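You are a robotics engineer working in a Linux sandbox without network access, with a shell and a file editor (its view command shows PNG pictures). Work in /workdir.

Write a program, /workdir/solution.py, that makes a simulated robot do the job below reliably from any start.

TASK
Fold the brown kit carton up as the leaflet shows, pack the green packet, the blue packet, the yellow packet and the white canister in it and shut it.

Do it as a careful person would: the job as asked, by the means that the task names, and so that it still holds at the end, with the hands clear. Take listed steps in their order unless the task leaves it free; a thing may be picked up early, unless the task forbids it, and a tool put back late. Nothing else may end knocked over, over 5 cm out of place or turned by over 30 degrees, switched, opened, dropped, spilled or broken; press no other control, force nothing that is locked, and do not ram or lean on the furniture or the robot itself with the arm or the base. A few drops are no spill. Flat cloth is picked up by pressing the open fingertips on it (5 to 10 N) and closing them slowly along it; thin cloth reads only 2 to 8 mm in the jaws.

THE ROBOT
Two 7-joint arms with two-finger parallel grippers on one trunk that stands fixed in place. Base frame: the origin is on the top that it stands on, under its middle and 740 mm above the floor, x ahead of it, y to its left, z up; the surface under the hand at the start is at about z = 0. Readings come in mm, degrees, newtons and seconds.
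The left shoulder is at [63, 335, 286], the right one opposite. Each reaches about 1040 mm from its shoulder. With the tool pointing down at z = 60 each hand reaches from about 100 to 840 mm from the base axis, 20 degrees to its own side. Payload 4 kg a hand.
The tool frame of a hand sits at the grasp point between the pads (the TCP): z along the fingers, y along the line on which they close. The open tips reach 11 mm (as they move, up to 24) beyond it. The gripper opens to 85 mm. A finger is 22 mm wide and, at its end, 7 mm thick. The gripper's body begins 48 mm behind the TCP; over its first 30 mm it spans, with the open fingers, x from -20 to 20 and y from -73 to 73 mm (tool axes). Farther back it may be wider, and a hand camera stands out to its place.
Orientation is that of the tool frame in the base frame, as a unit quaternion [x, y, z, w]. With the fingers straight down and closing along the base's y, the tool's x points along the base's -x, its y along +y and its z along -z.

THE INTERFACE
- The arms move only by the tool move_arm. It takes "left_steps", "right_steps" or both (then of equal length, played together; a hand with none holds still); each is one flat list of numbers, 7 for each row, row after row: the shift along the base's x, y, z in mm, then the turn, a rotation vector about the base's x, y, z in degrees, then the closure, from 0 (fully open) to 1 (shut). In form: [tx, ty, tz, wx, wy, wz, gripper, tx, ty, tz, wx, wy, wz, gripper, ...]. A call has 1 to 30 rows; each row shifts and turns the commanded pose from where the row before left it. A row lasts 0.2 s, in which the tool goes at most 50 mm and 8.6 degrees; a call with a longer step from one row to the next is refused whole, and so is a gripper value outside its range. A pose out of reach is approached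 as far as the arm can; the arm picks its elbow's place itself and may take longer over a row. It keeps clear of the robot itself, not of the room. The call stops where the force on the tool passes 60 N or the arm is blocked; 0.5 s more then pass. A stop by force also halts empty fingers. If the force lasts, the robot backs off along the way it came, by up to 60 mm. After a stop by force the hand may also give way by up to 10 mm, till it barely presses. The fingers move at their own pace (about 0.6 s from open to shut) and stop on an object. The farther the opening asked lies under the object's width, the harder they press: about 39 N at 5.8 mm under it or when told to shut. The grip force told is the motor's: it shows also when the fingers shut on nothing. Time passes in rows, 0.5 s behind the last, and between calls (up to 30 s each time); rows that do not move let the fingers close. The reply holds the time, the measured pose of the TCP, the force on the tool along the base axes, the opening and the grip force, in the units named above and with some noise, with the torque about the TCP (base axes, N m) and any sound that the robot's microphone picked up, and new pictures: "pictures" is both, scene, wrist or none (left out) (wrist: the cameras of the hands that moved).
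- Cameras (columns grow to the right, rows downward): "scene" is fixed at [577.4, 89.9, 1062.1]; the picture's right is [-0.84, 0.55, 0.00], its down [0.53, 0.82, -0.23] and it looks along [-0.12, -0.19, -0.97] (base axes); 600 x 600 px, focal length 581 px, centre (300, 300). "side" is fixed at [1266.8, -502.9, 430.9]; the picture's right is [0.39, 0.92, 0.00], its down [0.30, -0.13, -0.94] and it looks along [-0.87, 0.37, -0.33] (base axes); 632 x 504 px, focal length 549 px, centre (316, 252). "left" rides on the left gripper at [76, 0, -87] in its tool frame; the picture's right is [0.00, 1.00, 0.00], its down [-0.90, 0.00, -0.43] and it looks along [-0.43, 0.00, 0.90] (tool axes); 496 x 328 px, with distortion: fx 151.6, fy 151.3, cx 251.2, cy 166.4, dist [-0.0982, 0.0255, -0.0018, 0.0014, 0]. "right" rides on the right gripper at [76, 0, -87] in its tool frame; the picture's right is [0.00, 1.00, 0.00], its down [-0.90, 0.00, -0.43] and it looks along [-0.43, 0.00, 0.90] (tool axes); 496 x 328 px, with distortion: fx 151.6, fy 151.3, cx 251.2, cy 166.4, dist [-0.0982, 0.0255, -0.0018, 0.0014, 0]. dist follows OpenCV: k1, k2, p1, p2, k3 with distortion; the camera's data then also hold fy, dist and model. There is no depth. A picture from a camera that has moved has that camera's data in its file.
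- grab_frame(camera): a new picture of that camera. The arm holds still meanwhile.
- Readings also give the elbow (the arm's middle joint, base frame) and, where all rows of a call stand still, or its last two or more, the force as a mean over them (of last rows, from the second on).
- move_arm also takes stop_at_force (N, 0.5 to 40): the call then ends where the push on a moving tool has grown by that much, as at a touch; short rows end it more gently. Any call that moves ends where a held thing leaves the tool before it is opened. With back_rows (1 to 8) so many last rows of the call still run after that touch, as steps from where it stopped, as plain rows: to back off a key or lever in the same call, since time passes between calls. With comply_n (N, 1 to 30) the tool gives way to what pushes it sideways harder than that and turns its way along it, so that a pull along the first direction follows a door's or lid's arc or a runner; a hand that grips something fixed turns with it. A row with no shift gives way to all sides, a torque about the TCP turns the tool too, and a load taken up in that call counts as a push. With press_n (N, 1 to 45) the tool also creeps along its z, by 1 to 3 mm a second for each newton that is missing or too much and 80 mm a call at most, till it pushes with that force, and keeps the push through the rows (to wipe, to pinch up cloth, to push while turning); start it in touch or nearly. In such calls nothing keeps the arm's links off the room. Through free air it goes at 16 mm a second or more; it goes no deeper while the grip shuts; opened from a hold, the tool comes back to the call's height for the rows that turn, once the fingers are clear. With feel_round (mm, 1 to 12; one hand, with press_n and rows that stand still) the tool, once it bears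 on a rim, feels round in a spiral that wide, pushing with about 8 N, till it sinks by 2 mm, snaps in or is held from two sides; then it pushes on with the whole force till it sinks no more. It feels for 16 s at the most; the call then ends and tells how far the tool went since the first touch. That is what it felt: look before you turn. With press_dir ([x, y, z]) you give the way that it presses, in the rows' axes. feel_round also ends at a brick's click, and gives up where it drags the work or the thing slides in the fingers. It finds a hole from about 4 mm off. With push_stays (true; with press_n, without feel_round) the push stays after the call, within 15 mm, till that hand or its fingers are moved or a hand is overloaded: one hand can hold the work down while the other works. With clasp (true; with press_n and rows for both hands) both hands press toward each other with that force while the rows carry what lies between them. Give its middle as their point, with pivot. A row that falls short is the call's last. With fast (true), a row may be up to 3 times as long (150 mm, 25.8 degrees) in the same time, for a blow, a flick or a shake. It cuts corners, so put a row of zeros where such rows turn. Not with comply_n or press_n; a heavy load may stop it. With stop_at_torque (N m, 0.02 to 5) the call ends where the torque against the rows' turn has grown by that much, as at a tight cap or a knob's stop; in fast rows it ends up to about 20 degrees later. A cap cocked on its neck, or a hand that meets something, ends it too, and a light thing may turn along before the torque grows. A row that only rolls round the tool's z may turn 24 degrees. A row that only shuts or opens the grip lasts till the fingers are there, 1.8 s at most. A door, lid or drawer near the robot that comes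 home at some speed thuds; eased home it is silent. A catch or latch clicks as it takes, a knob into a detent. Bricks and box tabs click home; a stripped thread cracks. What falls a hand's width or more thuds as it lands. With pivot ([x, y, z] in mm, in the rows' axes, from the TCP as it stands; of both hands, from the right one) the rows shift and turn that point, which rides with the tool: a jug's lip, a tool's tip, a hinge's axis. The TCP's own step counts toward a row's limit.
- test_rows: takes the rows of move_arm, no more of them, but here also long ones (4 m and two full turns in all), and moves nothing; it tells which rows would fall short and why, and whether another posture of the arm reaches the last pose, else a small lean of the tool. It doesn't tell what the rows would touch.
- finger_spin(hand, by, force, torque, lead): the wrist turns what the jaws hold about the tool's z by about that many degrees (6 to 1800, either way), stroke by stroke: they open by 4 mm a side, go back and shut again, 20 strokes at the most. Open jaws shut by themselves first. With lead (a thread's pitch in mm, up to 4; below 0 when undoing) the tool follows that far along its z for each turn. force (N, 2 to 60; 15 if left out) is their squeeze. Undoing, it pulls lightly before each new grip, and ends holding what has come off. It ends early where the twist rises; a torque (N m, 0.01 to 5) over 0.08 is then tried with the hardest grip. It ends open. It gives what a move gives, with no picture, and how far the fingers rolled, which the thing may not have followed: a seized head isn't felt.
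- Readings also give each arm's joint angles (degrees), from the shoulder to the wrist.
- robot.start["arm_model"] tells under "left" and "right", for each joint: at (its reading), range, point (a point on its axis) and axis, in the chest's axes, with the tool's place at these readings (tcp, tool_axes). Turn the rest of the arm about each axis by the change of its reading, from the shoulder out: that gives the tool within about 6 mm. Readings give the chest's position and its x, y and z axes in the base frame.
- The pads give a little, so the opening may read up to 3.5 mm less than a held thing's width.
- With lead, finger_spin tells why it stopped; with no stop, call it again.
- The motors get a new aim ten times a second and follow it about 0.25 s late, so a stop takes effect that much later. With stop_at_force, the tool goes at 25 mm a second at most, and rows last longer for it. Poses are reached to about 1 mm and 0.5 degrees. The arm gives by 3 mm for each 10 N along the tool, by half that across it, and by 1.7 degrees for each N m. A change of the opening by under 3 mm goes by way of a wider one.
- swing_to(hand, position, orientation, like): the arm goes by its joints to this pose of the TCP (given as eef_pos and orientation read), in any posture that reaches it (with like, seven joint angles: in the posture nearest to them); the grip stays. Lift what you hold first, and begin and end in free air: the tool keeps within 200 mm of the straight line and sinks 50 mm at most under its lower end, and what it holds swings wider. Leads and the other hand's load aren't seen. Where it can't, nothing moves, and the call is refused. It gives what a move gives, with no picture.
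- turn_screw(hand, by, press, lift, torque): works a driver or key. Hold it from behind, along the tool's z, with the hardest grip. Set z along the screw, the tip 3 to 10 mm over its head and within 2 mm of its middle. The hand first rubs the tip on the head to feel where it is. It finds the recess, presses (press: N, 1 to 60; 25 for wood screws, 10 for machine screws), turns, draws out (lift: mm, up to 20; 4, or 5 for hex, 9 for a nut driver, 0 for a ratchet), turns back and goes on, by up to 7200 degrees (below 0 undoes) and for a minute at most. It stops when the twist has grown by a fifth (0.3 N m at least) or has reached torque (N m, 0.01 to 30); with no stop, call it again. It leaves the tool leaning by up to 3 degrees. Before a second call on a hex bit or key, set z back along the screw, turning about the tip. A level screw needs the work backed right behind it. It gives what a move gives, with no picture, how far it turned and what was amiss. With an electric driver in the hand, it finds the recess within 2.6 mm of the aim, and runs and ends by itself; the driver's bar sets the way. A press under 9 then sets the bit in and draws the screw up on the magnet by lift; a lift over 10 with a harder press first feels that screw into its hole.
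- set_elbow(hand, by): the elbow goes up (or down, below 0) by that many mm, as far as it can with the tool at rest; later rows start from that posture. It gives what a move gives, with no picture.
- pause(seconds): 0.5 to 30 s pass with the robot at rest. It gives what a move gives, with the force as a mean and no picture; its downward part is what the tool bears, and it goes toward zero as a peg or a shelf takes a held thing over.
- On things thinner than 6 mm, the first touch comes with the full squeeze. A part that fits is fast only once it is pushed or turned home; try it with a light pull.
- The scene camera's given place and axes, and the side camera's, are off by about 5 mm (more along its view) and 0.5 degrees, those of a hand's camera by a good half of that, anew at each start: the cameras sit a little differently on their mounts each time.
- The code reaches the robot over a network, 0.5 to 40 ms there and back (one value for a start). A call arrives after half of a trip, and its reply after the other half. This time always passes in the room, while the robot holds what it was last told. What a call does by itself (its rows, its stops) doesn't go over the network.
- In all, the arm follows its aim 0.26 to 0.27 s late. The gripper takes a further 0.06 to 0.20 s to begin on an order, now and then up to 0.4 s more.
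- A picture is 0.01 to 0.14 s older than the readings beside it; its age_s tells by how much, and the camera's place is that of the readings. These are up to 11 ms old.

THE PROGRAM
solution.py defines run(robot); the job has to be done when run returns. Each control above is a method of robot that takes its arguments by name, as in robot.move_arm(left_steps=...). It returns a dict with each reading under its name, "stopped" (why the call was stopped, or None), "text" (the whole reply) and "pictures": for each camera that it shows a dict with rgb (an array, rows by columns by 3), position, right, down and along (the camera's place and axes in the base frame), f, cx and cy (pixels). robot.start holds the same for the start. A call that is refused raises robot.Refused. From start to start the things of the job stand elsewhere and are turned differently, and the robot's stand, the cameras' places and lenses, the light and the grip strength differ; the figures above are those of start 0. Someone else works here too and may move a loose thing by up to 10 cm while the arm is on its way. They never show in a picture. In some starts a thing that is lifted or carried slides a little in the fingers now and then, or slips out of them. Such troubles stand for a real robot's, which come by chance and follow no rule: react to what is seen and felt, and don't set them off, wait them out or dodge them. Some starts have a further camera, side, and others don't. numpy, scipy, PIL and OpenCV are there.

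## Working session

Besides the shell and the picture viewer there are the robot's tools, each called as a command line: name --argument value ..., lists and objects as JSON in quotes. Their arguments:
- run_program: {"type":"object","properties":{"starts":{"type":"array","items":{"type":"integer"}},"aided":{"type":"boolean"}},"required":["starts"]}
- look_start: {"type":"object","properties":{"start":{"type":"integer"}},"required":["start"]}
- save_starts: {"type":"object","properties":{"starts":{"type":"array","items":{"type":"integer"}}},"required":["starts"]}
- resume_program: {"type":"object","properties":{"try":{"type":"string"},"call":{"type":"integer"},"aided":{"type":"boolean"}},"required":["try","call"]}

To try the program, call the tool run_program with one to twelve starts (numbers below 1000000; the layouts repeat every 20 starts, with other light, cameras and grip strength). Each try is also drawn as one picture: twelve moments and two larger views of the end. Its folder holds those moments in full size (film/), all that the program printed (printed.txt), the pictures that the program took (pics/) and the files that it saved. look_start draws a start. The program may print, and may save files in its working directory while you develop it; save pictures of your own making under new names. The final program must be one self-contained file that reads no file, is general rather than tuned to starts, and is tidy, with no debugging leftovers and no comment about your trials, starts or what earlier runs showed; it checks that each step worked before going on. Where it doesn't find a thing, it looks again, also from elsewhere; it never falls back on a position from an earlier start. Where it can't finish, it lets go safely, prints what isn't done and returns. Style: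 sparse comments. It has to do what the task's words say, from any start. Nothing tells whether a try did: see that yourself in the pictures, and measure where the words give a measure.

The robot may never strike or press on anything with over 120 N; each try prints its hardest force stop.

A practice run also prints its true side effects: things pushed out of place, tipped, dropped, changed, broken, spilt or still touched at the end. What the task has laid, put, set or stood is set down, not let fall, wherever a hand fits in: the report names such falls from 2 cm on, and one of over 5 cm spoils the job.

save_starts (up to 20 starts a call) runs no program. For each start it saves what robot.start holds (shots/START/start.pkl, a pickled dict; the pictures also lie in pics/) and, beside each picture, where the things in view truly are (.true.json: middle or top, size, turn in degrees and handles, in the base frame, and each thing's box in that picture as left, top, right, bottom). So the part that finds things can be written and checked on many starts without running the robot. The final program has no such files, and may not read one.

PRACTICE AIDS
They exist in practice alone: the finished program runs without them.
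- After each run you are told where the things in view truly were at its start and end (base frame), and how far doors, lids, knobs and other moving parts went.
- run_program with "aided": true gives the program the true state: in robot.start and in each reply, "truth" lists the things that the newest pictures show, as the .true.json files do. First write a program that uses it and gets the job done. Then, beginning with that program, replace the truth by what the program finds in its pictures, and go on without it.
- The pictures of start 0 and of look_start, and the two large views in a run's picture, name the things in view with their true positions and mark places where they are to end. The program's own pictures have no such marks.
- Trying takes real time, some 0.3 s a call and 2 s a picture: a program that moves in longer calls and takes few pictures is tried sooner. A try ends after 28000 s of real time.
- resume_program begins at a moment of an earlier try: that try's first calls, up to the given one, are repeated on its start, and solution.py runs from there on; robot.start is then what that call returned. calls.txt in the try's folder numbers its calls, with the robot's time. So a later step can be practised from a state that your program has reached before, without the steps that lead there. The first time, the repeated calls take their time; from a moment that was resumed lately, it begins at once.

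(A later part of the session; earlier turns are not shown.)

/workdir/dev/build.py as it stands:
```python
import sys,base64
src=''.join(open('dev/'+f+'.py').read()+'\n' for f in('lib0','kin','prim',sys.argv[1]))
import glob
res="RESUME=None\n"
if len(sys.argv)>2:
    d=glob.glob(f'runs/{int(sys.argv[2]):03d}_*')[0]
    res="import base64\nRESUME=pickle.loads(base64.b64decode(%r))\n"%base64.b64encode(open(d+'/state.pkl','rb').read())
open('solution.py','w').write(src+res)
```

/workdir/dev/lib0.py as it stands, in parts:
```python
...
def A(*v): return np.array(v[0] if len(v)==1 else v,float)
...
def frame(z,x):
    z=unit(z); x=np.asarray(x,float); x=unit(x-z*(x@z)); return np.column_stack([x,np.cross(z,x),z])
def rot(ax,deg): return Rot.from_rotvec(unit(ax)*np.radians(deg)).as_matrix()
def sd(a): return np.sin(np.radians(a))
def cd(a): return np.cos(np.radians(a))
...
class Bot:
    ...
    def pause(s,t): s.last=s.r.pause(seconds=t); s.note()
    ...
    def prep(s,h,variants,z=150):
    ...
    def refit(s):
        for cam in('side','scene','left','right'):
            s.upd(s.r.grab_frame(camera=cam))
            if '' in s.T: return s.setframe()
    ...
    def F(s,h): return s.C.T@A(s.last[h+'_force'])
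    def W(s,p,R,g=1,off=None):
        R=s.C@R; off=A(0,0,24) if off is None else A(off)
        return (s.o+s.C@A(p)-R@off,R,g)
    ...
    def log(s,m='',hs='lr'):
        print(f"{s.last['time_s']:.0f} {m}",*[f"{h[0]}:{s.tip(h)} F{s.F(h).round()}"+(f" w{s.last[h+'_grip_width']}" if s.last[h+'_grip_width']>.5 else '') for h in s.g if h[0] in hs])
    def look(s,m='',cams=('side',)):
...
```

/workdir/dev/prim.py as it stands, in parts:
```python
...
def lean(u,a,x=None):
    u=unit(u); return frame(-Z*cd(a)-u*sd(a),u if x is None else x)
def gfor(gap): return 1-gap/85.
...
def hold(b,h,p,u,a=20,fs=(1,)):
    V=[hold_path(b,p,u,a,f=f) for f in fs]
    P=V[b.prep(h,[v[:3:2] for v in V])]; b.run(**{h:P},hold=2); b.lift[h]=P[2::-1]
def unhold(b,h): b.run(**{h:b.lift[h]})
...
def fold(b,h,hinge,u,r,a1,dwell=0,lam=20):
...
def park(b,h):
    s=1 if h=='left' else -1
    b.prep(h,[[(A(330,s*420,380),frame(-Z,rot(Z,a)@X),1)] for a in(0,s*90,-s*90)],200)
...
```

resume_program --try "033_start18" --call 301 --aided true

```text
start 18: the program ran to its end; ended at 612 s after 29 calls; force stops 0; side effects: none; picture: runs/034_start18/film.png
truly, at the start (base frame, mm): brown kit carton middle [407.0, -48.0, 2.0], turned 129.0 degrees; green packet middle [557.0, -217.0, 9.0], turned 176.0 degrees; brown kit carton inside top [405.0, -49.0, 3.0], turned 129.0 degrees; blue packet middle [603.0, -136.0, 9.0], turned -126.0 degrees; yellow packet middle [189.0, 29.0, 9.0], turned -33.0 degrees; white canister middle [191.0, 183.0, 9.0], turned 89.0 degrees; brown kit carton left back ear middle [405.0, -198.0, 2.0], turned to 0.0 degrees (shut 90.0, open 0.0); brown kit carton left side middle [480.0, -138.0, 2.0], turned to 0.0 degrees (shut 90.0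, open 0.0); brown kit carton left lid wing middle [325.0, -249.0, 2.0], turned to 0.0 degrees (shut 90.0, open 0.0); brown kit carton right front ear middle [410.0, 104.0, 2.0], turned to -0.0 degrees (shut 90.0, open 0.0); brown kit carton left front ear middle [555.0, -77.0, 2.0], turned to -0.0 degrees (shut 90.0, open 0.0); brown kit carton back wall middle [332.0, -108.0, 2.0], turned to -0.0 degrees (shut 90.0, open 0.0); brown kit carton inner wall middle [525.0, 48.0, 2.0], turned to -0.0 degrees (shut 90.0, open 0.0); brown kit carton wall top middle [503.0, 30.0, 2.0], turned to -0.0 degrees (shut 90.0, open 0.0); brown kit carton front wall middle [482.0, 13.0, 2.0], turned to -0.0 degrees (shut 90.0, open 0.0); brown kit carton right side middle [334.0, 43.0, 2.0], turned to 0.0 degrees (shut 90.0, open 0.0)
truly, at the end (base frame, mm): brown kit carton middle [296.0, 112.0, 2.0], turned -136.0 degrees; green packet middle [295.0, 69.0, 12.0], turned -46.0 degrees; brown kit carton inside top [297.0, 110.0, 3.0], turned -136.0 degrees; blue packet middle [336.0, 117.0, 12.0], turned 134.0 degrees; yellow packet middle [260.0, 109.0, 12.0], turned 135.0 degrees; white canister middle [301.0, 153.0, 12.0], turned 135.0 degrees; brown kit carton lid flap middle [264.0, 144.0, 95.0], turned to 101.3 degrees (shut 90.0, open 0.0); brown kit carton lid middle [309.0, 98.0, 82.0], turned to 67.3 degrees (shut 90.0, open 0.0); brown kit carton right lid wing middle [238.0, 46.0, 68.0], turned to 87.5 degrees (shut 90.0, open 0.0); brown kit carton wall top middle [248.0, 161.0, 51.0], turned to 81.9 degrees (shut 90.0, open 0.0); brown kit carton left lid wing middle [364.0, 168.0, 68.0], turned to 87.5 degrees (shut 90.0, open 0.0); brown kit carton inner wall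 middle [251.0, 158.0, 27.0], turned to 97.1 degrees (shut 90.0, open 0.0); brown kit carton front wall middle [246.0, 163.0, 26.0], turned to 89.5 degrees (shut 90.0, open 0.0); brown kit carton left side middle [362.0, 175.0, 26.0], turned to 89.6 degrees (shut 90.0, open 0.0); brown kit carton right side middle [230.0, 48.0, 26.0], turned to 89.6 degrees (shut 90.0, open 0.0); brown kit carton right back ear middle [297.0, 18.0, 26.0], turned to 89.2 degrees (shut 90.0, open 0.0)
truly, parts that move: brown kit carton left back ear turns from 90 (shut) to 0 (open) degrees: 0 at the start, 0 to 89.3 on the way, 89.2 at the end; brown kit carton left side turns from 90 (shut) to 0 (open) degrees: 0 at the start, 0 to 89.6 on the way, 89.6 at the end; brown kit carton left lid wing turns from 90 (shut) to 0 (open) degrees: 0 at the start, 0 to 87.9 on the way, 87.5 at the end; brown kit carton right front ear turns from 90 (shut) to 0 (open) degrees: -0 at the start, -0 to -0 on the way, -0 at the end; brown kit carton left front ear turns from 90 (shut) to 0 (open) degrees: -0 at the start, -0 to -0 on the way, -0 at the end; brown kit carton back wall turns from 90 (shut) to 0 (open) degrees: -0 at the start, -0 to 90.5 on the way, 90.5 at the end; brown kit carton inner wall turns from 90 (shut) to 0 (open) degrees: -0 at the start, -0 to 100.8 on the way, 97.1 at the end; brown kit carton wall top turns from 90 (shut) to 0 (open) degrees: -0 at the start, -0 to 81.9 on the way, 81.9 at the end
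resumed 575.7 575.7
578.4 swing left 1 margin 16 [   4.   16.    0.  122.  -21.   60. -111.] 
581 held l:[ 76.8 -57.8  52.1] F[-2.  1. 16.]
586 90 l:[ 77.4 -58.   52. ] F[-0.  1. 17.] r:[-82.   25.6 165.6] F[-0. -0. -0.]
LOOK  [0. 0. 2.] -136.0 0 bw=86 fw=90 iw=98 lbe=89 llw=83 ls=89 lid=6 lf=101 rlw=84 wt=81
588 30 l:[ 77.9 -57.8  52. ] F[ 1.  1. 17.] r:[-26.1  26.4 143.8] F[-1.  1.  2.]
LOOK  [0. 0. 3.] -136.0 1 bw=90 lid=29 rbe=90
590 50 l:[ 77.5 -57.8  52. ] F[ 0.  0. 16.] r:[  2.3  26.8 120.9] F[-1.  1. -1.]
LOOK  [0. 0. 2.] -136.0 0 llw=86 lid=48 rs=89
591 60 l:[ 77.4 -57.9  52. ] F[-1.  1. 17.] r:[ 13.6  25.9 105.7] F[-1.  0.  0.]
LOOK  [0. 0. 2.] -136.0 0 lid=59 rlw=87
592 70 l:[ 77.4 -57.8  52. ] F[-0.  1. 16.] r:[21.9 26.1 86.7] F[ 0. -0.  1.]
LOOK  [0. 0. 2.] -136.0 0 lid=70
594 80 l:[ 77.4 -57.8  52. ] F[-0.  1. 17.] r:[26.6 26.1 67.9] F[0. 0. 3.]
LOOK  [0. 0. 2.] -136.0 0 llw=87 lid=81
595 85 l:[ 77.4 -57.9  52. ] F[-1.  1. 17.] r:[30.  26.3 57.4] F[ 0. -1.  1.]
LOOK  [0. 0. 2.] -136.0 0 lid=88
596 90 l:[ 77.4 -57.9  52. ] F[-1.  1. 17.] r:[30.2 25.7 49.4] F[0. 2. 4.]
LOOK  [0. 0. 2.] -136.0 0 lid=93
597 93 l:[ 77.3 -58.   51.9] F[ 1.  0. 18.] r:[30.2 25.7 49.1] F[-0.  4. 14.]
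LOOK  [0. 0. 2.] -136.0 0 
LOOK up [ 1. -1.  2.] -136.0 0 lid=68
LOOK end [ 1. -1.  2.] -136.0 0
```

```bash
cd /workdir && sed -n '244,256p' runs/030_start18/calls.txt | tr '\n' ';'; cat > dev/e9.py <<'E'
def lift_back(b):
    V=[[b.W(A(68,0,z),frame(-Z,Y*f),gfor(36)) for z in(100,100,50,32)] for f in(1,-1)]
    P=V[b.prep('left',V)]; b.run(left=P); b.run(left=[(*P[-1][:2],1)],hold=4); b.refit()
    H=A(-71.5,0,HZ)
    def K(t,g,up=0):
        Rt=rot(Y,t); return b.W(H+Rt@(A(-198,88.5,12+up)-H),Rt@lean(-X,25),g)
    b.prep('right',[[K(0,.6,80),K(0,.6),K(45,1)]])
    b.run(right=[K(0,.65,80)]*2+[K(0,.65)]); b.run(right=[K(0,1)],hold=4)
    b.run(right=[K(t,1) for t in range(5,46,5)],hold=2); b.look()
    b.run(right=[K(45,.65)],hold=3); b.run(right=[K(45,.65,50)]); b.look('rel')
    p,R=b.cmd['left']; b.run(left=[(p,R,.6)],hold=3); b.run(left=[(p+Z*80,R,.6)]); b.refit()
def shut1(b):
    def E(d,z,lam=0): return b.W(A(-71.5-d,25,z),lean(-X,lam),G,[-11,0,24])
    def over(f,r=112,lam=25): return E(-(r*sd(f)-1.5*cd(f)),50.7+r*cd(f)+1.5*sd(f),lam*np.clip((70-f)/50,0,1))
    V=[[b.W(A(67,-82,z),lean(-Y,28,rot(Z,a)@X),1,[-11,7*0,24])  for z in(120,120,65,60,57,54,52,50)] for a in(0,-15,15)]
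    P=V[b.prep('left',[v[::7] for v in V])]; b.run(left=P,hold=2); b.log('held','l')
    b.run(right=[E(240,170,25)]*2+[E(240,30,25)]*2+[E(r*cd(a),HZ+r*sd(a),25) for a in np.arange(10,91,5) for r in[np.interp(a,[10,50],[190,168])]]); b.log('90'); b.look()
    for fs in((10,20,30),(40,50),(55,60,65)):
        b.run(right=[over(f) for f in fs],step=12,hold=2); b.log(fs[-1]); b.look()
    b.pause(3); b.run(right=[over(f) for f in(50,35,20,5)]+[E(-10,220)]); b.look('up',('side','scene'))
def run(robot):
    b=Bot(robot); b.refit()
    fold(b,'right',(-254,0),-X,40,95,1); unhold(b,'left'); b.look()
    lift_back(b); shut1(b)
E
python3 dev/build.py e9 30
```

```text
244 469.0 s pause;245 471.1 s move_arm;246 471.2 s grab_frame;247 471.2 s grab_frame;248 472.8 s move_arm;249 474.2 s move_arm;250 477.7 s swing_to;251 478.9 s move_arm;252 483.9 s swing_to;253 487.6 s move_arm;254 487.6 s grab_frame;255 497.4 s swing_to;256 498.6 s move_arm;
```

resume_program --try "030_start18" --call 253 --aided true

```text
start 18: the program crashed; ended at 516 s after 13 calls; force stops 0; side effects: kit carton lid is still touched; picture: runs/035_start18/film.png
truly, at the start (base frame, mm): brown kit carton middle [407.0, -48.0, 2.0], turned 129.0 degrees; green packet middle [557.0, -217.0, 9.0], turned 176.0 degrees; brown kit carton inside top [405.0, -49.0, 3.0], turned 129.0 degrees; blue packet middle [603.0, -136.0, 9.0], turned -126.0 degrees; yellow packet middle [189.0, 29.0, 9.0], turned -33.0 degrees; white canister middle [191.0, 183.0, 9.0], turned 89.0 degrees; brown kit carton left back ear middle [405.0, -198.0, 2.0], turned to 0.0 degrees (shut 90.0, open 0.0); brown kit carton left side middle [480.0, -138.0, 2.0], turned to 0.0 degrees (shut 90.0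, open 0.0); brown kit carton left lid wing middle [325.0, -249.0, 2.0], turned to 0.0 degrees (shut 90.0, open 0.0); brown kit carton right front ear middle [410.0, 104.0, 2.0], turned to -0.0 degrees (shut 90.0, open 0.0); brown kit carton left front ear middle [555.0, -77.0, 2.0], turned to -0.0 degrees (shut 90.0, open 0.0); brown kit carton back wall middle [332.0, -108.0, 2.0], turned to -0.0 degrees (shut 90.0, open 0.0); brown kit carton inner wall middle [525.0, 48.0, 2.0], turned to -0.0 degrees (shut 90.0, open 0.0); brown kit carton wall top middle [503.0, 30.0, 2.0], turned to -0.0 degrees (shut 90.0, open 0.0); brown kit carton front wall middle [482.0, 13.0, 2.0], turned to -0.0 degrees (shut 90.0, open 0.0); brown kit carton right side middle [334.0, 43.0, 2.0], turned to 0.0 degrees (shut 90.0, open 0.0)
truly, at the end (base frame, mm): brown kit carton middle [296.0, 110.0, 2.0], turned -136.0 degrees; green packet middle [296.0, 69.0, 12.0], turned -46.0 degrees; blue packet middle [337.0, 116.0, 12.0], turned 134.0 degrees; yellow packet middle [261.0, 107.0, 12.0], turned 135.0 degrees; white canister middle [301.0, 152.0, 12.0], turned 135.0 degrees; brown kit carton back wall middle [363.0, 41.0, 1.0], turned to -0.2 degrees (shut 90.0, open 0.0); brown kit carton lid middle [427.0, -24.0, 1.0], turned to 0.2 degrees (shut 90.0, open 0.0); brown kit carton right back ear middle [298.0, 15.0, 27.0], turned to 86.7 degrees (shut 90.0, open 0.0); brown kit carton left back ear middle [391.0, 106.0, 27.0], turned to 88.4 degrees (shut 90.0, open 0.0); brown kit carton lid flap middle [482.0, -81.0, 17.0], turned to 50.1 degrees (shut 90.0, open 0.0); brown kit carton right lid wing middle [365.0, -88.0, 20.0], turned to 84.5 degrees (shut 90.0, open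 0.0); brown kit carton left lid wing middle [493.0, 36.0, 20.0], turned to 83.3 degrees (shut 90.0, open 0.0); brown kit carton right side middle [230.0, 46.0, 26.0], turned to 88.7 degrees (shut 90.0, open 0.0); brown kit carton left side middle [362.0, 174.0, 26.0], turned to 88.7 degrees (shut 90.0, open 0.0); brown kit carton inner wall middle [251.0, 157.0, 28.0], turned to 99.7 degrees (shut 90.0, open 0.0); brown kit carton wall top middle [249.0, 160.0, 51.0], turned to 79.4 degrees (shut 90.0, open 0.0)
truly, parts that move: brown kit carton left back ear turns from 90 (shut) to 0 (open) degrees: 0 at the start, 0 to 88.5 on the way, 88.4 at the end; brown kit carton left side turns from 90 (shut) to 0 (open) degrees: 0 at the start, 0 to 88.7 on the way, 88.7 at the end; brown kit carton left lid wing turns from 90 (shut) to 0 (open) degrees: 0 at the start, 0 to 145.9 on the way, 83.3 at the end; brown kit carton right front ear turns from 90 (shut) to 0 (open) degrees: -0 at the start, -0 to -0 on the way, -0 at the end; brown kit carton left front ear turns from 90 (shut) to 0 (open) degrees: -0 at the start, -0 to -0 on the way, -0 at the end; brown kit carton back wall turns from 90 (shut) to 0 (open) degrees: -0 at the start, -0.2 to -0 on the way, -0.2 at the end; brown kit carton inner wall turns from 90 (shut) to 0 (open) degrees: -0 at the start, -0 to 99.7 on the way, 99.7 at the end; brown kit carton wall top turns from 90 (shut) to 0 (open) degrees: -0 at the start, -0 to 79.4 on the way, 79.4 at the end
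resumed 487.6 487.6
504 up 10.5 r:[-300.2    1.    21.5] F[-14.   3.   3.]
512 fold r:[-264.1   -0.7   28. ] F[-4.  1.  0.]
LOOK  [0. 0. 2.] -136.0 0 iw=100 lbe=88 llw=83 ls=89 lf=92 rbe=87 rlw=84 rs=89
Traceback (most recent call last):
  File "solution.py", line 335, in run
    fold(b,'right',(-254,0),-X,40,95,1); unhold(b,'left'); b.look()
                                         ~~~~~~^^^^^^^^^^
  File "solution.py", line 199, in unhold
    def unhold(b,h): b.run(**{h:b.lift[h]})
                                ~~~~~~^^^
KeyError: 'left'
```

```bash
cd /workdir && tail -2 runs/035_start18/calls.txt; sed -i "s/    fold(b,'right',(-254,0),-X,40,95,1); unhold(b,'left'); b.look()/    b.run(left=hold_path(b,(-125,0),X,25)[2::-1]); b.look()/" dev/e9.py && python3 dev/build.py e9 35
```

```text
265 513.2 s pause
266 515.6 s move_arm
```

resume_program --try "035_start18" --call 266 --aided true

```text
start 18: the program ran to its end; ended at 568 s after 36 calls; force stops 0; side effects: kit carton roll is still touched; picture: runs/036_start18/film.png
truly, at the start (base frame, mm): brown kit carton middle [407.0, -48.0, 2.0], turned 129.0 degrees; green packet middle [557.0, -217.0, 9.0], turned 176.0 degrees; brown kit carton inside top [405.0, -49.0, 3.0], turned 129.0 degrees; blue packet middle [603.0, -136.0, 9.0], turned -126.0 degrees; yellow packet middle [189.0, 29.0, 9.0], turned -33.0 degrees; white canister middle [191.0, 183.0, 9.0], turned 89.0 degrees; brown kit carton left back ear middle [405.0, -198.0, 2.0], turned to 0.0 degrees (shut 90.0, open 0.0); brown kit carton left side middle [480.0, -138.0, 2.0], turned to 0.0 degrees (shut 90.0, open 0.0); brown kit carton left lid wing middle [325.0, -249.0, 2.0], turned to 0.0 degrees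 (shut 90.0, open 0.0); brown kit carton right front ear middle [410.0, 104.0, 2.0], turned to -0.0 degrees (shut 90.0, open 0.0); brown kit carton left front ear middle [555.0, -77.0, 2.0], turned to -0.0 degrees (shut 90.0, open 0.0); brown kit carton back wall middle [332.0, -108.0, 2.0], turned to -0.0 degrees (shut 90.0, open 0.0); brown kit carton inner wall middle [525.0, 48.0, 2.0], turned to -0.0 degrees (shut 90.0, open 0.0); brown kit carton wall top middle [503.0, 30.0, 2.0], turned to -0.0 degrees (shut 90.0, open 0.0); brown kit carton front wall middle [482.0, 13.0, 2.0], turned to -0.0 degrees (shut 90.0, open 0.0); brown kit carton right side middle [334.0, 43.0, 2.0], turned to 0.0 degrees (shut 90.0, open 0.0)
truly, at the end (base frame, mm): brown kit carton middle [293.0, 110.0, 2.0], turned -138.0 degrees; green packet middle [290.0, 68.0, 12.0], turned -48.0 degrees; brown kit carton inside top [294.0, 109.0, 3.0], turned -138.0 degrees; blue packet middle [333.0, 114.0, 12.0], turned 131.0 degrees; yellow packet middle [257.0, 108.0, 12.0], turned 132.0 degrees; white canister middle [299.0, 151.0, 12.0], turned 132.0 degrees; brown kit carton lid flap middle [368.0, 26.0, 185.0], turned to 49.8 degrees (shut 90.0, open 0.0); brown kit carton left side middle [362.0, 171.0, 26.0], turned to 88.8 degrees (shut 90.0, open 0.0); brown kit carton wall top middle [247.0, 161.0, 51.0], turned to 80.0 degrees (shut 90.0, open 0.0); brown kit carton inner wall middle [250.0, 158.0, 28.0], turned to 99.0 degrees (shut 90.0, open 0.0); brown kit carton lid middle [369.0, 24.0, 104.0], turned to 32.8 degrees (shut 90.0, open 0.0); brown kit carton right lid wing middle [291.0, -22.0, 110.0], turned to 84.6 degrees (shut 90.0, open 0.0); brown kit carton left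 back ear middle [387.0, 101.0, 27.0], turned to 88.7 degrees (shut 90.0, open 0.0); brown kit carton left lid wing middle [424.0, 96.0, 110.0], turned to 83.4 degrees (shut 90.0, open 0.0); brown kit carton back wall middle [351.0, 44.0, 20.0], turned to 48.0 degrees (shut 90.0, open 0.0); brown kit carton right side middle [224.0, 49.0, 26.0], turned to 88.8 degrees (shut 90.0, open 0.0)
truly, parts that move: brown kit carton left back ear turns from 90 (shut) to 0 (open) degrees: 0 at the start, 0 to 90 on the way, 88.7 at the end; brown kit carton left side turns from 90 (shut) to 0 (open) degrees: 0 at the start, 0 to 88.8 on the way, 88.8 at the end; brown kit carton left lid wing turns from 90 (shut) to 0 (open) degrees: 0 at the start, 0 to 86.8 on the way, 83.4 at the end; brown kit carton right front ear turns from 90 (shut) to 0 (open) degrees: -0 at the start, -0 to -0 on the way, -0 at the end; brown kit carton left front ear turns from 90 (shut) to 0 (open) degrees: -0 at the start, -0 to -0 on the way, -0 at the end; brown kit carton back wall turns from 90 (shut) to 0 (open) degrees: -0 at the start, -0.2 to 90.5 on the way, 48 at the end; brown kit carton inner wall turns from 90 (shut) to 0 (open) degrees: -0 at the start, -0 to 101.1 on the way, 99 at the end; brown kit carton wall top turns from 90 (shut) to 0 (open) degrees: -0 at the start, -0 to 80 on the way, 80 at the end
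resumed 515.6 515.6
LOOK  [ 1. -1.  2.] -136.0 0 lbe=88 llw=83 ls=89 lf=50 rbe=87 rlw=84 rs=89 wt=79
522.4 swing left 1 margin 4 [ 42.   4.   0. 131.   0.  45. -86.] 
  ! ['heard: click, click']
LOOK  [1. 0. 3.] -136.0 1 bw=40 iw=101 lid=5 rlw=90
LOOK rel [0. 0. 2.] -136.0 0 bw=10 lid=-2 rlw=84
548 held l:[ 75.7 -84.2  52.6] F[-1.  0. 11.]
556 90 l:[ 76.7 -84.1  52.5] F[ 0.  0. 12.] r:[-81.2  26.3 164.5] F[-1. -1.  0.]
LOOK  [3. 2. 2.] -138.0 1 bw=81 iw=99 lid=10 rbe=89
558 30 l:[ 76.6 -84.   52.5] F[ 1. -1. 12.] r:[-26.3  25.3 145.1] F[-1. -0. -0.]
LOOK  [4. 3. 2.] -138.0 1 bw=90 lbe=90 lid=27
560 50 l:[ 76.3 -84.   52.5] F[-1.  0. 11.] r:[  2.3  24.9 123.9] F[-0.  0.  2.]
LOOK  [4. 3. 2.] -138.0 0 llw=85 lid=47
561 65 l:[ 76.2 -84.   52.5] F[-1.  0. 11.] r:[ 18.   25.1 100.5] F[-0.  0.  1.]
LOOK  [4. 3. 2.] -138.0 0 llw=87 lid=62 rlw=87
LOOK up [4. 3. 2.] -138.0 0 bw=48 llw=83 lid=33 rlw=85
```

```bash
cd /workdir && sed -n '280,292p' runs/036_start18/calls.txt | tr '\n' ';'; cat > dev/e10.py <<'E'
def run(robot):
    b=Bot(robot); b.refit(); y=-10
    def E(d,z,lam=0): return b.W(A(-71.5-d,y,z),lean(-X,lam),G,[-11,0,24])
    def over(f,r=112,lam=25): return E(-(r*sd(f)-1.5*cd(f)),50.7+r*cd(f)+1.5*sd(f),lam)
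    V=[[b.W(A(67,-82,z),lean(-Y,28,rot(Z,a)@X),1,[-11,7*0,24])  for z in(120,120,65,60,57,54,52,50,48)] for a in(0,-15,15)]
    P=V[b.prep('left',[v[::8] for v in V])]; b.run(left=P,hold=2); b.log('held','l')
    b.run(right=[E(240,170,25)]*2+[E(240,30,25)]*2+[E(r*cd(a),HZ+r*sd(a),25) for a in np.arange(10,91,5) for r in[np.interp(a,[10,50],[190,168])]]); b.log('90'); b.look()
    b.run(right=[over(f,np.interp(f,[10,50],[112,85])) for f in(10,20,30,40,50,55,60,65)],step=12,hold=2); b.log(65); b.look()
    def Tk(psi,gam,lam=8,rho=26,out=0):
        root=A(-71.5+133.4*cd(psi),y,50.7+133.4*sd(psi)); a=psi-gam
        return b.W(root+rho*A(cd(a),0,sd(a))+(1.5+out)*A(-sd(a),0,cd(a)),lean(X,lam),G,[-11,0,24])
    p,R,g=P[-1]
    b.run(left=[P[2],(P[2][0]+b.C@A(40,0,0),R,g),(P[2][0]+b.C@A(40,0,70),R,g),Tk(25,50,0,out=25),Tk(25,50,0,out=25),Tk(25,50,0),Tk(24,60,0)],hold=2); b.log('over'); b.look()
    b.run(right=[over(50,85),E(5,110,25),E(14,60,20),E(12,25,5),E(4,25,5),E(2,25,5)],step=20,hold=2); b.log('back'); b.look()
    for k in(((23,70),(22,80),(21,90)),((21,100),(21,110)),((17,107),(13,103))):
        b.run(left=[Tk(*a) for a in k],hold=2); b.log(k[-1]); b.look()
    b.run(left=[Tk(13,103,out=15),Tk(13,103,rho=-25,out=15)],step=15); b.look('free')
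    L=lambda z:b.W(A(45,y,z),lean(X,0),G)
    b.run(left=[L(106),L(85)]); b.run(left=[L(z) for z in(75,68,62,57,54,52,50.5)],hold=3); b.log('down'); b.look()
    b.run(left=[L(120)],right=[E(15,25,5),E(15,120,5)]); b.look('up'); b.pause(20); b.look('end',('side','scene'))
E
python3 dev/build.py e10 36
```

```text
280 536.1 s grab_frame;281 537.7 s move_arm;282 538.9 s move_arm;283 538.9 s grab_frame;284 540.7 s move_arm;285 541.9 s move_arm;286 541.9 s grab_frame;287 542.9 s move_arm;288 545.5 s swing_to;289 548.3 s move_arm;290 555.0 s move_arm;291 555.8 s move_arm;292 555.8 s grab_frame;
```

resume_program --try "036_start18" --call 285 --aided true

```text
start 18: the program ran to its end; ended at 599 s after 29 calls; force stops 0; side effects: kit carton lid is still touched; picture: runs/037_start18/film.png
truly, at the start (base frame, mm): brown kit carton middle [407.0, -48.0, 2.0], turned 129.0 degrees; green packet middle [557.0, -217.0, 9.0], turned 176.0 degrees; brown kit carton inside top [405.0, -49.0, 3.0], turned 129.0 degrees; blue packet middle [603.0, -136.0, 9.0], turned -126.0 degrees; yellow packet middle [189.0, 29.0, 9.0], turned -33.0 degrees; white canister middle [191.0, 183.0, 9.0], turned 89.0 degrees; brown kit carton left back ear middle [405.0, -198.0, 2.0], turned to 0.0 degrees (shut 90.0, open 0.0); brown kit carton left side middle [480.0, -138.0, 2.0], turned to 0.0 degrees (shut 90.0, open 0.0); brown kit carton left lid wing middle [325.0, -249.0, 2.0], turned to 0.0 degrees (shut 90.0, open 0.0); brown kit carton right front ear middle [410.0, 104.0, 2.0], turned to -0.0 degrees (shut 90.0, open 0.0); brown kit carton left front ear middle [555.0, -77.0, 2.0], turned to -0.0 degrees (shut 90.0, open 0.0); brown kit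 carton back wall middle [332.0, -108.0, 2.0], turned to -0.0 degrees (shut 90.0, open 0.0); brown kit carton inner wall middle [525.0, 48.0, 2.0], turned to -0.0 degrees (shut 90.0, open 0.0); brown kit carton wall top middle [503.0, 30.0, 2.0], turned to -0.0 degrees (shut 90.0, open 0.0); brown kit carton front wall middle [482.0, 13.0, 2.0], turned to -0.0 degrees (shut 90.0, open 0.0); brown kit carton right side middle [334.0, 43.0, 2.0], turned to 0.0 degrees (shut 90.0, open 0.0)
truly, at the end (base frame, mm): brown kit carton middle [292.0, 115.0, 2.0], turned -137.0 degrees; green packet middle [290.0, 73.0, 12.0], turned -47.0 degrees; brown kit carton inside top [293.0, 113.0, 3.0], turned -137.0 degrees; blue packet middle [332.0, 120.0, 12.0], turned 133.0 degrees; yellow packet middle [256.0, 113.0, 12.0], turned 134.0 degrees; white canister middle [297.0, 156.0, 12.0], turned 134.0 degrees; brown kit carton lid middle [354.0, 48.0, 107.0], turned to 44.8 degrees (shut 90.0, open 0.0); brown kit carton lid flap middle [335.0, 69.0, 179.0], turned to 64.0 degrees (shut 90.0, open 0.0); brown kit carton left lid wing middle [406.0, 122.0, 107.0], turned to 83.4 degrees (shut 90.0, open 0.0); brown kit carton wall top middle [245.0, 165.0, 51.0], turned to 81.7 degrees (shut 90.0, open 0.0); brown kit carton right lid wing middle [276.0, 1.0, 107.0], turned to 84.6 degrees (shut 90.0, open 0.0); brown kit carton inner wall middle [248.0, 162.0, 27.0], turned to 97.4 degrees (shut 90.0, open 0.0); brown kit carton back wall middle [351.0, 52.0, 21.0], turned to 53.3 degrees (shut 90.0, open 0.0); brown kit carton left back ear middle [386.0, 108.0, 27.0], turned to 88.5 degrees (shut 90.0, open 0.0); brown kit carton right back ear middle [292.0, 20.0, 27.0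], turned to 87.1 degrees (shut 90.0, open 0.0); brown kit carton left side middle [359.0, 178.0, 26.0], turned to 88.8 degrees (shut 90.0, open 0.0)
truly, parts that move: brown kit carton left back ear turns from 90 (shut) to 0 (open) degrees: 0 at the start, 0 to 90.1 on the way, 88.5 at the end; brown kit carton left side turns from 90 (shut) to 0 (open) degrees: 0 at the start, 0 to 88.8 on the way, 88.8 at the end; brown kit carton left lid wing turns from 90 (shut) to 0 (open) degrees: 0 at the start, 0 to 87.1 on the way, 83.4 at the end; brown kit carton right front ear turns from 90 (shut) to 0 (open) degrees: -0 at the start, -0 to -0 on the way, -0 at the end; brown kit carton left front ear turns from 90 (shut) to 0 (open) degrees: -0 at the start, -0 to -0 on the way, -0 at the end; brown kit carton back wall turns from 90 (shut) to 0 (open) degrees: -0 at the start, -0.2 to 90.5 on the way, 53.3 at the end; brown kit carton inner wall turns from 90 (shut) to 0 (open) degrees: -0 at the start, -0 to 101.1 on the way, 97.4 at the end; brown kit carton wall top turns from 90 (shut) to 0 (open) degrees: -0 at the start, -0 to 81.7 on the way, 81.7 at the end
resumed 541.9 541.9
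548 held l:[ 75.6 -84.6  52.5] F[-2.  0. 16.]
556 90 l:[ 76.3 -84.6  52.2] F[ 1. -1. 17.] r:[-81.   -9.2 164.7] F[-1.  0. -1.]
LOOK  [1. 1. 3.] -136.0 1 bw=82 iw=98 lbe=89 llw=83 ls=89 lid=10 lf=50 rbe=89 rlw=84 rs=89 wt=82
560 65 l:[ 75.8 -84.5  52.3] F[-0. -1. 18.] r:[ -5.4 -10.6  83.3] F[-1. -0.  0.]
LOOK  [1. 1. 2.] -136.0 0 bw=90 llw=87 lid=64 rlw=87
563 over l:[83.9 -8.9 90.9] F[ 0. -0.  0.] r:[ -5.9 -10.5  82.9] F[ 0.  0. -0.]
LOOK  [0. 0. 2.] -137.0 0 lf=60
567 back l:[84.1 -8.9 90.9] F[ 0. -0.  0.] r:[-84.8 -11.   23.7] F[ 1. -1. -0.]
LOOK  [0. 0. 2.] -137.0 0 lid=65
569 (21, 90) l:[75.5 -9.3 74.6] F[2. 0. 1.] r:[-85.8 -10.9  23.7] F[-2.  1.  0.]
LOOK  [-1.  1.  2.] -137.0 0 bw=88 lid=70 lf=82
570 (21, 110) l:[ 67.5 -10.9  72.7] F[ 3. -0.  1.] r:[-86.3 -11.2  23.6] F[-2.  0. -0.]
LOOK  [0. 0. 2.] -137.0 0 bw=85 lid=72 lf=96
  ! ['left hand out of reach, approached as far as the arm can: row 2 (row 2: joint 4, 7 at its end (1 is at the shoulder); short by 7.0 mm and 0.0 degrees)']
  STOP None
571 (13, 103) l:[ 69.9 -11.   60.7] F[ 3. -1.  1.] r:[-86.  -11.2  23.6] F[-2. -0.  0.]
LOOK  [0. 0. 2.] -137.0 0 lid=77
  ! ['left hand out of reach, approached as far as the arm can: row 1 (row 1: joint 4, 7 at its end (1 is at the shoulder); short by 9.0 mm and 1.0 degrees)']
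  STOP None
LOOK free [0. 0. 2.] -137.0 0 
576 down l:[53.3 -8.  52.8] F[19. -1. 11.] r:[-96.3 -11.7  23.5] F[-15.  -0.   0.]
LOOK  [-11.   1.   1.] -136.0 0 lf=107
LOOK up [8. 0. 2.] -137.0 0 bw=53 llw=84 lid=45 lf=64 rbe=87 rlw=85
LOOK end [8. 0. 2.] -137.0 0
```

```bash
cd /workdir && sed -n '286,296p' runs/037_start18/calls.txt | tr '\n' ';'; cat > dev/e11.py <<'E'
def run(robot):
    b=Bot(robot); b.refit(); y=-10
    def E(d,z,lam=0): return b.W(A(-71.5-d,y,z),lean(-X,lam),G,[-11,0,24])
    def over(f,r=112,lam=25): return E(-(r*sd(f)-1.5*cd(f)),50.7+r*cd(f)+1.5*sd(f),lam)
    def Tk(psi,gam,lam=6,rho=26,out=0):
        root=A(-71.5+133.4*cd(psi),y,50.7+133.4*sd(psi)); a=psi-gam
        return b.W(root+rho*A(cd(a),0,sd(a))+(1.5+out)*A(-sd(a),0,cd(a)),rot(X,22)@lean(X,lam),G,[-11,0,24])
    p,R=b.cmd['left']; g=1; p=p+Z*17
    b.run(left=[(p,R,g),(p+b.C@A(30,0,0),R,g),(p+b.C@A(30,0,70),R,g),Tk(25,50,0,out=25),Tk(25,50,0,out=25),Tk(25,50,0),Tk(24,60,0)],hold=2); b.log('over'); b.look()
    b.run(right=[over(50,85),E(5,110,25),E(14,60,20),E(12,35,5),E(4,35,5),E(1,35,5)],step=20,hold=2); b.log('back'); b.look()
    for k in(((23,70),(22,80),(21,90)),((21,100),(21,115)),((17,112),(14,108))):
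        b.run(left=[Tk(*a) for a in k],hold=2); b.log(k[-1]); b.look()
    b.run(left=[Tk(14,104,out=12),Tk(14,104,out=12),Tk(14,104,rho=-20,out=12)],step=15); b.look('free')
    L=lambda z:b.W(A(45,y,z+2),rot(X,22)@lean(X,0),G)
    b.run(left=[L(106),L(106),L(85)]); b.run(left=[L(z) for z in(75,68,62,57,54,52,50.5)],hold=3); b.log('down'); b.look()
    b.run(left=[L(120)],right=[E(15,35,5),E(15,120,5)]); b.look('up'); b.pause(20); b.look('end',('side','scene'))
E
python3 dev/build.py e11 37
```

```text
286 541.9 s grab_frame;287 542.9 s move_arm;288 545.5 s swing_to;289 548.5 s move_arm;290 555.2 s move_arm;291 556.0 s move_arm;292 556.0 s grab_frame;293 559.6 s move_arm;294 559.6 s grab_frame;295 563.4 s move_arm;296 563.4 s grab_frame;
```

resume_program --try "037_start18" --call 293 --aided true

```text
start 18: the program ran to its end; ended at 599 s after 21 calls; force stops 0; side effects: none; picture: runs/038_start18/film.png
truly, at the start (base frame, mm): brown kit carton middle [407.0, -48.0, 2.0], turned 129.0 degrees; green packet middle [557.0, -217.0, 9.0], turned 176.0 degrees; brown kit carton inside top [405.0, -49.0, 3.0], turned 129.0 degrees; blue packet middle [603.0, -136.0, 9.0], turned -126.0 degrees; yellow packet middle [189.0, 29.0, 9.0], turned -33.0 degrees; white canister middle [191.0, 183.0, 9.0], turned 89.0 degrees; brown kit carton left back ear middle [405.0, -198.0, 2.0], turned to 0.0 degrees (shut 90.0, open 0.0); brown kit carton left side middle [480.0, -138.0, 2.0], turned to 0.0 degrees (shut 90.0, open 0.0); brown kit carton left lid wing middle [325.0, -249.0, 2.0], turned to 0.0 degrees (shut 90.0, open 0.0); brown kit carton right front ear middle [410.0, 104.0, 2.0], turned to -0.0 degrees (shut 90.0, open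 0.0); brown kit carton left front ear middle [555.0, -77.0, 2.0], turned to -0.0 degrees (shut 90.0, open 0.0); brown kit carton back wall middle [332.0, -108.0, 2.0], turned to -0.0 degrees (shut 90.0, open 0.0); brown kit carton inner wall middle [525.0, 48.0, 2.0], turned to -0.0 degrees (shut 90.0, open 0.0); brown kit carton wall top middle [503.0, 30.0, 2.0], turned to -0.0 degrees (shut 90.0, open 0.0); brown kit carton front wall middle [482.0, 13.0, 2.0], turned to -0.0 degrees (shut 90.0, open 0.0); brown kit carton right side middle [334.0, 43.0, 2.0], turned to 0.0 degrees (shut 90.0, open 0.0)
truly, at the end (base frame, mm): brown kit carton middle [281.0, 129.0, 2.0], turned -138.0 degrees; green packet middle [279.0, 87.0, 12.0], turned -48.0 degrees; brown kit carton inside top [282.0, 128.0, 3.0], turned -138.0 degrees; blue packet middle [322.0, 133.0, 12.0], turned 131.0 degrees; yellow packet middle [245.0, 127.0, 12.0], turned 132.0 degrees; white canister middle [287.0, 170.0, 12.0], turned 132.0 degrees; brown kit carton lid middle [349.0, 53.0, 106.0], turned to 41.6 degrees (shut 90.0, open 0.0); brown kit carton lid flap middle [336.0, 67.0, 181.0], turned to 61.4 degrees (shut 90.0, open 0.0); brown kit carton left lid wing middle [403.0, 126.0, 108.0], turned to 83.4 degrees (shut 90.0, open 0.0); brown kit carton wall top middle [235.0, 180.0, 51.0], turned to 81.6 degrees (shut 90.0, open 0.0); brown kit carton right lid wing middle [270.0, 7.0, 108.0], turned to 84.6 degrees (shut 90.0, open 0.0); brown kit carton inner wall middle [238.0, 177.0, 27.0], turned to 97.4 degrees (shut 90.0, open 0.0); brown kit carton back wall middle [339.0, 63.0, 20.0], turned to 49.6 degrees (shut 90.0, open 0.0); brown kit carton front wall middle [233.0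, 182.0, 26.0], turned to 89.5 degrees (shut 90.0, open 0.0); brown kit carton left back ear middle [375.0, 120.0, 27.0], turned to 88.7 degrees (shut 90.0, open 0.0); brown kit carton left side middle [350.0, 190.0, 26.0], turned to 88.8 degrees (shut 90.0, open 0.0)
truly, parts that move: brown kit carton left back ear turns from 90 (shut) to 0 (open) degrees: 0 at the start, 0 to 90.1 on the way, 88.7 at the end; brown kit carton left side turns from 90 (shut) to 0 (open) degrees: 0 at the start, 0 to 88.8 on the way, 88.8 at the end; brown kit carton left lid wing turns from 90 (shut) to 0 (open) degrees: 0 at the start, 0 to 87.2 on the way, 83.4 at the end; brown kit carton right front ear turns from 90 (shut) to 0 (open) degrees: -0 at the start, -0 to -0 on the way, -0 at the end; brown kit carton left front ear turns from 90 (shut) to 0 (open) degrees: -0 at the start, -0 to -0 on the way, -0 at the end; brown kit carton back wall turns from 90 (shut) to 0 (open) degrees: -0 at the start, -0 to 90.5 on the way, 49.6 at the end; brown kit carton inner wall turns from 90 (shut) to 0 (open) degrees: -0 at the start, -0 to 99.4 on the way, 97.4 at the end; brown kit carton wall top turns from 90 (shut) to 0 (open) degrees: -0 at the start, -0 to 81.6 on the way, 81.6 at the end
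resumed 559.6 559.6
562 over l:[84.9 -9.7 92.2] F[0. 1. 1.] r:[ -6.4 -11.2  82.8] F[ 0. -1.  0.]
LOOK  [0. 0. 2.] -137.0 0 bw=90 fw=90 iw=97 lbe=90 llw=87 ls=89 lid=65 lf=59 rlw=87 wt=82
566 back l:[85.  -9.8 92.3] F[-0. -0.  1.] r:[-83.9 -10.5  33.6] F[-0. -1.  2.]
LOOK  [0. 0. 2.] -137.0 0 rbe=90
568 (21, 90) l:[75.9 -8.8 74.1] F[3. 1. 1.] r:[-84.5 -10.7  33.9] F[-3. -0.  0.]
LOOK  [0. 0. 2.] -137.0 0 lid=69 lf=85
569 (21, 115) l:[ 64.8 -10.2  71.8] F[ 4. -0.  1.] r:[-85.7 -10.8  33.6] F[-5.  0.  1.]
LOOK  [ 0. -1.  2.] -137.0 0 bw=87 lid=71 lf=105
570 (14, 108) l:[70.1 -9.9 56. ] F[2. 1. 1.] r:[-84.8 -10.5  33.7] F[-3. -0. -0.]
LOOK  [ 1. -1.  2.] -137.0 0 lid=77 lf=100
LOOK free [20.  0.  2.] -136.0 0 bw=65 llw=84 lid=43 lf=56 rbe=88 rlw=85
576 down l:[ 44.8 -10.2  53.7] F[ 3. -0.  5.] r:[-85.3 -10.   32.7] F[-3.  1. -1.]
LOOK  [26. -2.  2.] -138.0 0 bw=56 lid=58 lf=114
LOOK up [26. -2.  2.] -138.0 0 bw=50 lid=42 lf=61
LOOK end [26. -2.  2.] -138.0 0
```

```bash
cd /workdir && python3 - <<'E'
s=open('dev/e9.py').read()
lb=s[:s.index('def shut1')]
open('dev/e12.py','w').write(lb+'''
def shut(b):
    def E(d,z,lam=0): return b.W(A(-71.5-d,20,z),lean(-X,lam),G,[-11,0,24])
    def over(f,r=112,lam=25): return E(-(r*sd(f)-1.5*cd(f)),50.7+r*cd(f)+1.5*sd(f),lam*np.clip((90-f)/50,0.6,1))
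    V=[[b.W(A(68,-55,z),lean(-Y,25,rot(Z,a)@X),1,[-11,0,24]) for z in(120,120,62,57,54,51,49,47)] for a in(0,-15,15)]
    P=V[b.prep('left',[v[::7] for v in V])]; b.run(left=P,hold=2)
    b.run(right=[E(215,170,25)]*2+[E(215,12,25)]*2+[E(172*cd(a),HZ+172*sd(a),25) for a in np.arange(4,91,5)]); b.look()
    for fs in((10,20,30),(40,),(50,),(60,),(70,),(80,),(85,90,92)):
        b.run(right=[over(f) for f in fs],step=12,hold=2); b.log(fs[-1],'r'); b.look()
        assert abs(b.F('right')[2])<20
    b.pause(10); b.run(right=[E(-112,130,15)],step=15); b.look('up'); b.run(left=P[:1]); b.pause(20); b.look('end',('side','scene','right'))
def run(robot):
    b=Bot(robot); b.refit()
    hold(b,'right',(-195,45),Y,10)
    fold(b,'left',(-203,-87),-Y,39.5,WING,0)
    hold(b,'left',(-195,-45),-Y); unhold(b,'right')
    fold(b,'right',(-203,87),Y,39.5,WING,0,lam=12)
    unhold(b,'left'); park(b,'right'); hold(b,'left',(-125,0),X,25)
    fold(b,'right',(-254,0),-X,40,172,10); unhold(b,'left'); b.look('',('side','scene'))
    lift_back(b); shut(b)
WING=112
''')
E
python3 dev/build.py e12 28
```

```text
(no output)
```

resume_program --try "028_start18" --call 212 --aided true

```text
start 18: the program ran to its end; ended at 604 s after 97 calls; force stops 0; side effects: none; picture: runs/039_start18/film.png
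truly, at the start (base frame, mm): brown kit carton middle [407.0, -48.0, 2.0], turned 129.0 degrees; green packet middle [557.0, -217.0, 9.0], turned 176.0 degrees; brown kit carton inside top [405.0, -49.0, 3.0], turned 129.0 degrees; blue packet middle [603.0, -136.0, 9.0], turned -126.0 degrees; yellow packet middle [189.0, 29.0, 9.0], turned -33.0 degrees; white canister middle [191.0, 183.0, 9.0], turned 89.0 degrees; brown kit carton left back ear middle [405.0, -198.0, 2.0], turned to 0.0 degrees (shut 90.0, open 0.0); brown kit carton left side middle [480.0, -138.0, 2.0], turned to 0.0 degrees (shut 90.0, open 0.0); brown kit carton left lid wing middle [325.0, -249.0, 2.0], turned to 0.0 degrees (shut 90.0, open 0.0); brown kit carton right front ear middle [410.0, 104.0, 2.0], turned to -0.0 degrees (shut 90.0, open 0.0); brown kit carton left front ear middle [555.0, -77.0, 2.0], turned to -0.0 degrees (shut 90.0, open 0.0); brown kit carton back wall middle [332.0, -108.0, 2.0], turned to -0.0 degrees (shut 90.0, open 0.0); brown kit carton inner wall middle [525.0, 48.0, 2.0], turned to -0.0 degrees (shut 90.0, open 0.0); brown kit carton wall top middle [503.0, 30.0, 2.0], turned to -0.0 degrees (shut 90.0, open 0.0); brown kit carton front wall middle [482.0, 13.0, 2.0], turned to -0.0 degrees (shut 90.0, open 0.0); brown kit carton right side middle [334.0, 43.0, 2.0], turned to 0.0 degrees (shut 90.0, open 0.0)
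truly, at the end (base frame, mm): brown kit carton middle [294.0, 112.0, 2.0], turned -135.0 degrees; green packet middle [294.0, 70.0, 12.0], turned -45.0 degrees; brown kit carton inside top [295.0, 111.0, 3.0], turned -135.0 degrees; blue packet middle [335.0, 118.0, 12.0], turned 135.0 degrees; yellow packet middle [258.0, 108.0, 12.0], turned 135.0 degrees; white canister middle [297.0, 153.0, 12.0], turned 136.0 degrees; brown kit carton wall top middle [245.0, 161.0, 51.0], turned to 83.0 degrees (shut 90.0, open 0.0); brown kit carton inner wall middle [248.0, 158.0, 27.0], turned to 96.1 degrees (shut 90.0, open 0.0); brown kit carton front wall middle [243.0, 163.0, 26.0], turned to 89.4 degrees (shut 90.0, open 0.0); brown kit carton left side middle [359.0, 177.0, 26.0], turned to 88.9 degrees (shut 90.0, open 0.0); brown kit carton right side middle [229.0, 47.0, 26.0], turned to 88.9 degrees (shut 90.0, open 0.0); brown kit carton right back ear middle [298.0, 17.0, 27.0], turned to 86.6 degrees (shut 90.0, open 0.0); brown kit carton left back ear middle [388.0, 109.0, 27.0], turned to 88.3 degrees (shut 90.0, open 0.0); brown kit carton back wall middle [362.0, 44.0, 2.0], turned to -0.1 degrees (shut 90.0, open 0.0); brown kit carton lid middle [426.0, -21.0, 2.0], turned to 0.1 degrees (shut 90.0, open 0.0); brown kit carton right lid wing middle [355.0, -96.0, 10.0], turned to 25.5 degrees (shut 90.0, open 0.0)
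truly, parts that move: brown kit carton left back ear turns from 90 (shut) to 0 (open) degrees: 0 at the start, 0 to 88.5 on the way, 88.3 at the end; brown kit carton left side turns from 90 (shut) to 0 (open) degrees: 0 at the start, 0 to 88.9 on the way, 88.9 at the end; brown kit carton left lid wing turns from 90 (shut) to 0 (open) degrees: 0 at the start, 0 to 103.2 on the way, 52.2 at the end; brown kit carton right front ear turns from 90 (shut) to 0 (open) degrees: -0 at the start, -0 to -0 on the way, -0 at the end; brown kit carton left front ear turns from 90 (shut) to 0 (open) degrees: -0 at the start, -0 to -0 on the way, -0 at the end; brown kit carton back wall turns from 90 (shut) to 0 (open) degrees: -0 at the start, -0.2 to -0 on the way, -0.1 at the end; brown kit carton inner wall turns from 90 (shut) to 0 (open) degrees: -0 at the start, -0 to 100.8 on the way, 96.1 at the end; brown kit carton wall top turns from 90 (shut) to 0 (open) degrees: -0 at the start, -0 to 83 on the way, 83 at the end
resumed 403.8 404.1
428 up 11.7 l:[-203.3 -132.7   19. ] F[ -2. -14.   2.]
435 fold l:[-203.2  -90.5   27.1] F[-1. -3.  2.]
LOOK  [0. 0. 2.] -135.0 0 iw=100 lbe=88 llw=103 ls=89 rbe=87 rs=89
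448.9 swing right 0 margin 7 [ -4.  21. -50. 118.  20.  51. 168.] 
455 up 7.4 r:[-204.7  134.4   16.3] F[-2. 12.  1.]
462 fold r:[-202.7   90.4   27.3] F[0. 3. 2.]
LOOK  [ 0. -1.  2.] -135.0 0 llw=52 rlw=108
477.4 swing left 0 margin 14 [  64.   15.   25.  125.  -28.   18. -151.] 
498 up 10.6 r:[-299.4    1.2   21.8] F[-13.   0.   4.]
505 fold r:[-235.9   -2.1    8.6] F[-1. -0.  4.]
LOOK  [0. 0. 2.] -135.0 0 lf=168 rlw=55
LOOK  [0. 0. 2.] -135.0 0 lf=102 wt=79
524.9 swing left 1 margin 4 [ 42.   4.   0. 131.   0.  45. -87.] 
LOOK  [0. 0. 2.] -135.0 0 fw=90 rlw=26
LOOK rel [0. 0. 2.] -135.0 0 
547.8 swing left 1 margin 15 [   4.   16.    0.  123.  -22.   60. -111.] 
  ! ['heard: click, click']
LOOK  [ 2. -1.  2.] -135.0 0 iw=96 wt=83
560 30 r:[-25.7  21.6 143.3] F[ 1.  0. -0.]
LOOK  [ 2. -1.  2.] -135.0 0 
562 40 r:[ -9.1  21.3 133.3] F[ 1. -1. -0.]
LOOK  [ 2. -1.  2.] -135.0 0 
563 50 r:[  4.7  21.  122.1] F[-1. -0.  0.]
LOOK  [ 2. -1.  2.] -135.0 0 
565 60 r:[ 15.   20.7 106.6] F[ 0.  0. -1.]
LOOK  [ 2. -1.  2.] -135.0 0 
566 70 r:[22.9 19.9 88.5] F[-0. -0. -0.]
LOOK  [ 2. -1.  2.] -135.0 0 
568 80 r:[28.7 19.6 69.1] F[-0.  0. -1.]
LOOK  [ 2. -1.  2.] -135.0 0 
569 92 r:[29.7 21.6 45.7] F[ 1. -0.  0.]
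LOOK  [ 2. -1.  2.] -135.0 0 
LOOK up [ 2. -1.  2.] -135.0 0 
LOOK end [ 2. -1.  2.] -135.0 0
```

```bash
cd /workdir && grep -n "swing" runs/039_start18/calls.txt | tail -4 | cut -d: -f2; sed -n '266,271p' runs/039_start18/calls.txt | tr '\n' ';'; python3 - <<'E'
s=open('dev/e12.py').read()
s=s.replace("def K(t,g,up=0):","def K(t,g,up=0,y=88.5):").replace("A(-198,88.5,12+up)","A(-198,y,12+up)")
s=s.replace("b.run(right=[K(0,.65,80)]*2+[K(0,.65)]); b.run(right=[K(0,1)],hold=4)","b.run(right=[K(0,.35,80,100)]*2+[K(0,.35,0,100)]*2+[K(0,.7)]); b.run(right=[K(0,1)],hold=4)")
s=s.replace("b.run(right=[K(45,.65)],hold=3); b.run(right=[K(45,.65,50)]); b.look('rel')","b.run(right=[K(45,.35,0,100)],hold=3); b.run(right=[K(45,.35,50,100)]); b.look('rel'); assert b.seen['back wall']>5")
i=s.index("    hold(b,'right',(-195,45)"); j=s.index("    lift_back(b); shut(b)")
open('dev/e13.py','w').write(s[:i]+s[j:])
E
python3 dev/build.py e13 39
```

```text
251 490.9 s swing_to
266 524.9 s swing_to
271 532.0 s swing_to
283 547.8 s swing_to
266 524.9 s swing_to;267 526.8 s move_arm;268 528.8 s move_arm;269 528.8 s grab_frame;270 530.0 s move_arm;271 532.0 s swing_to;
```

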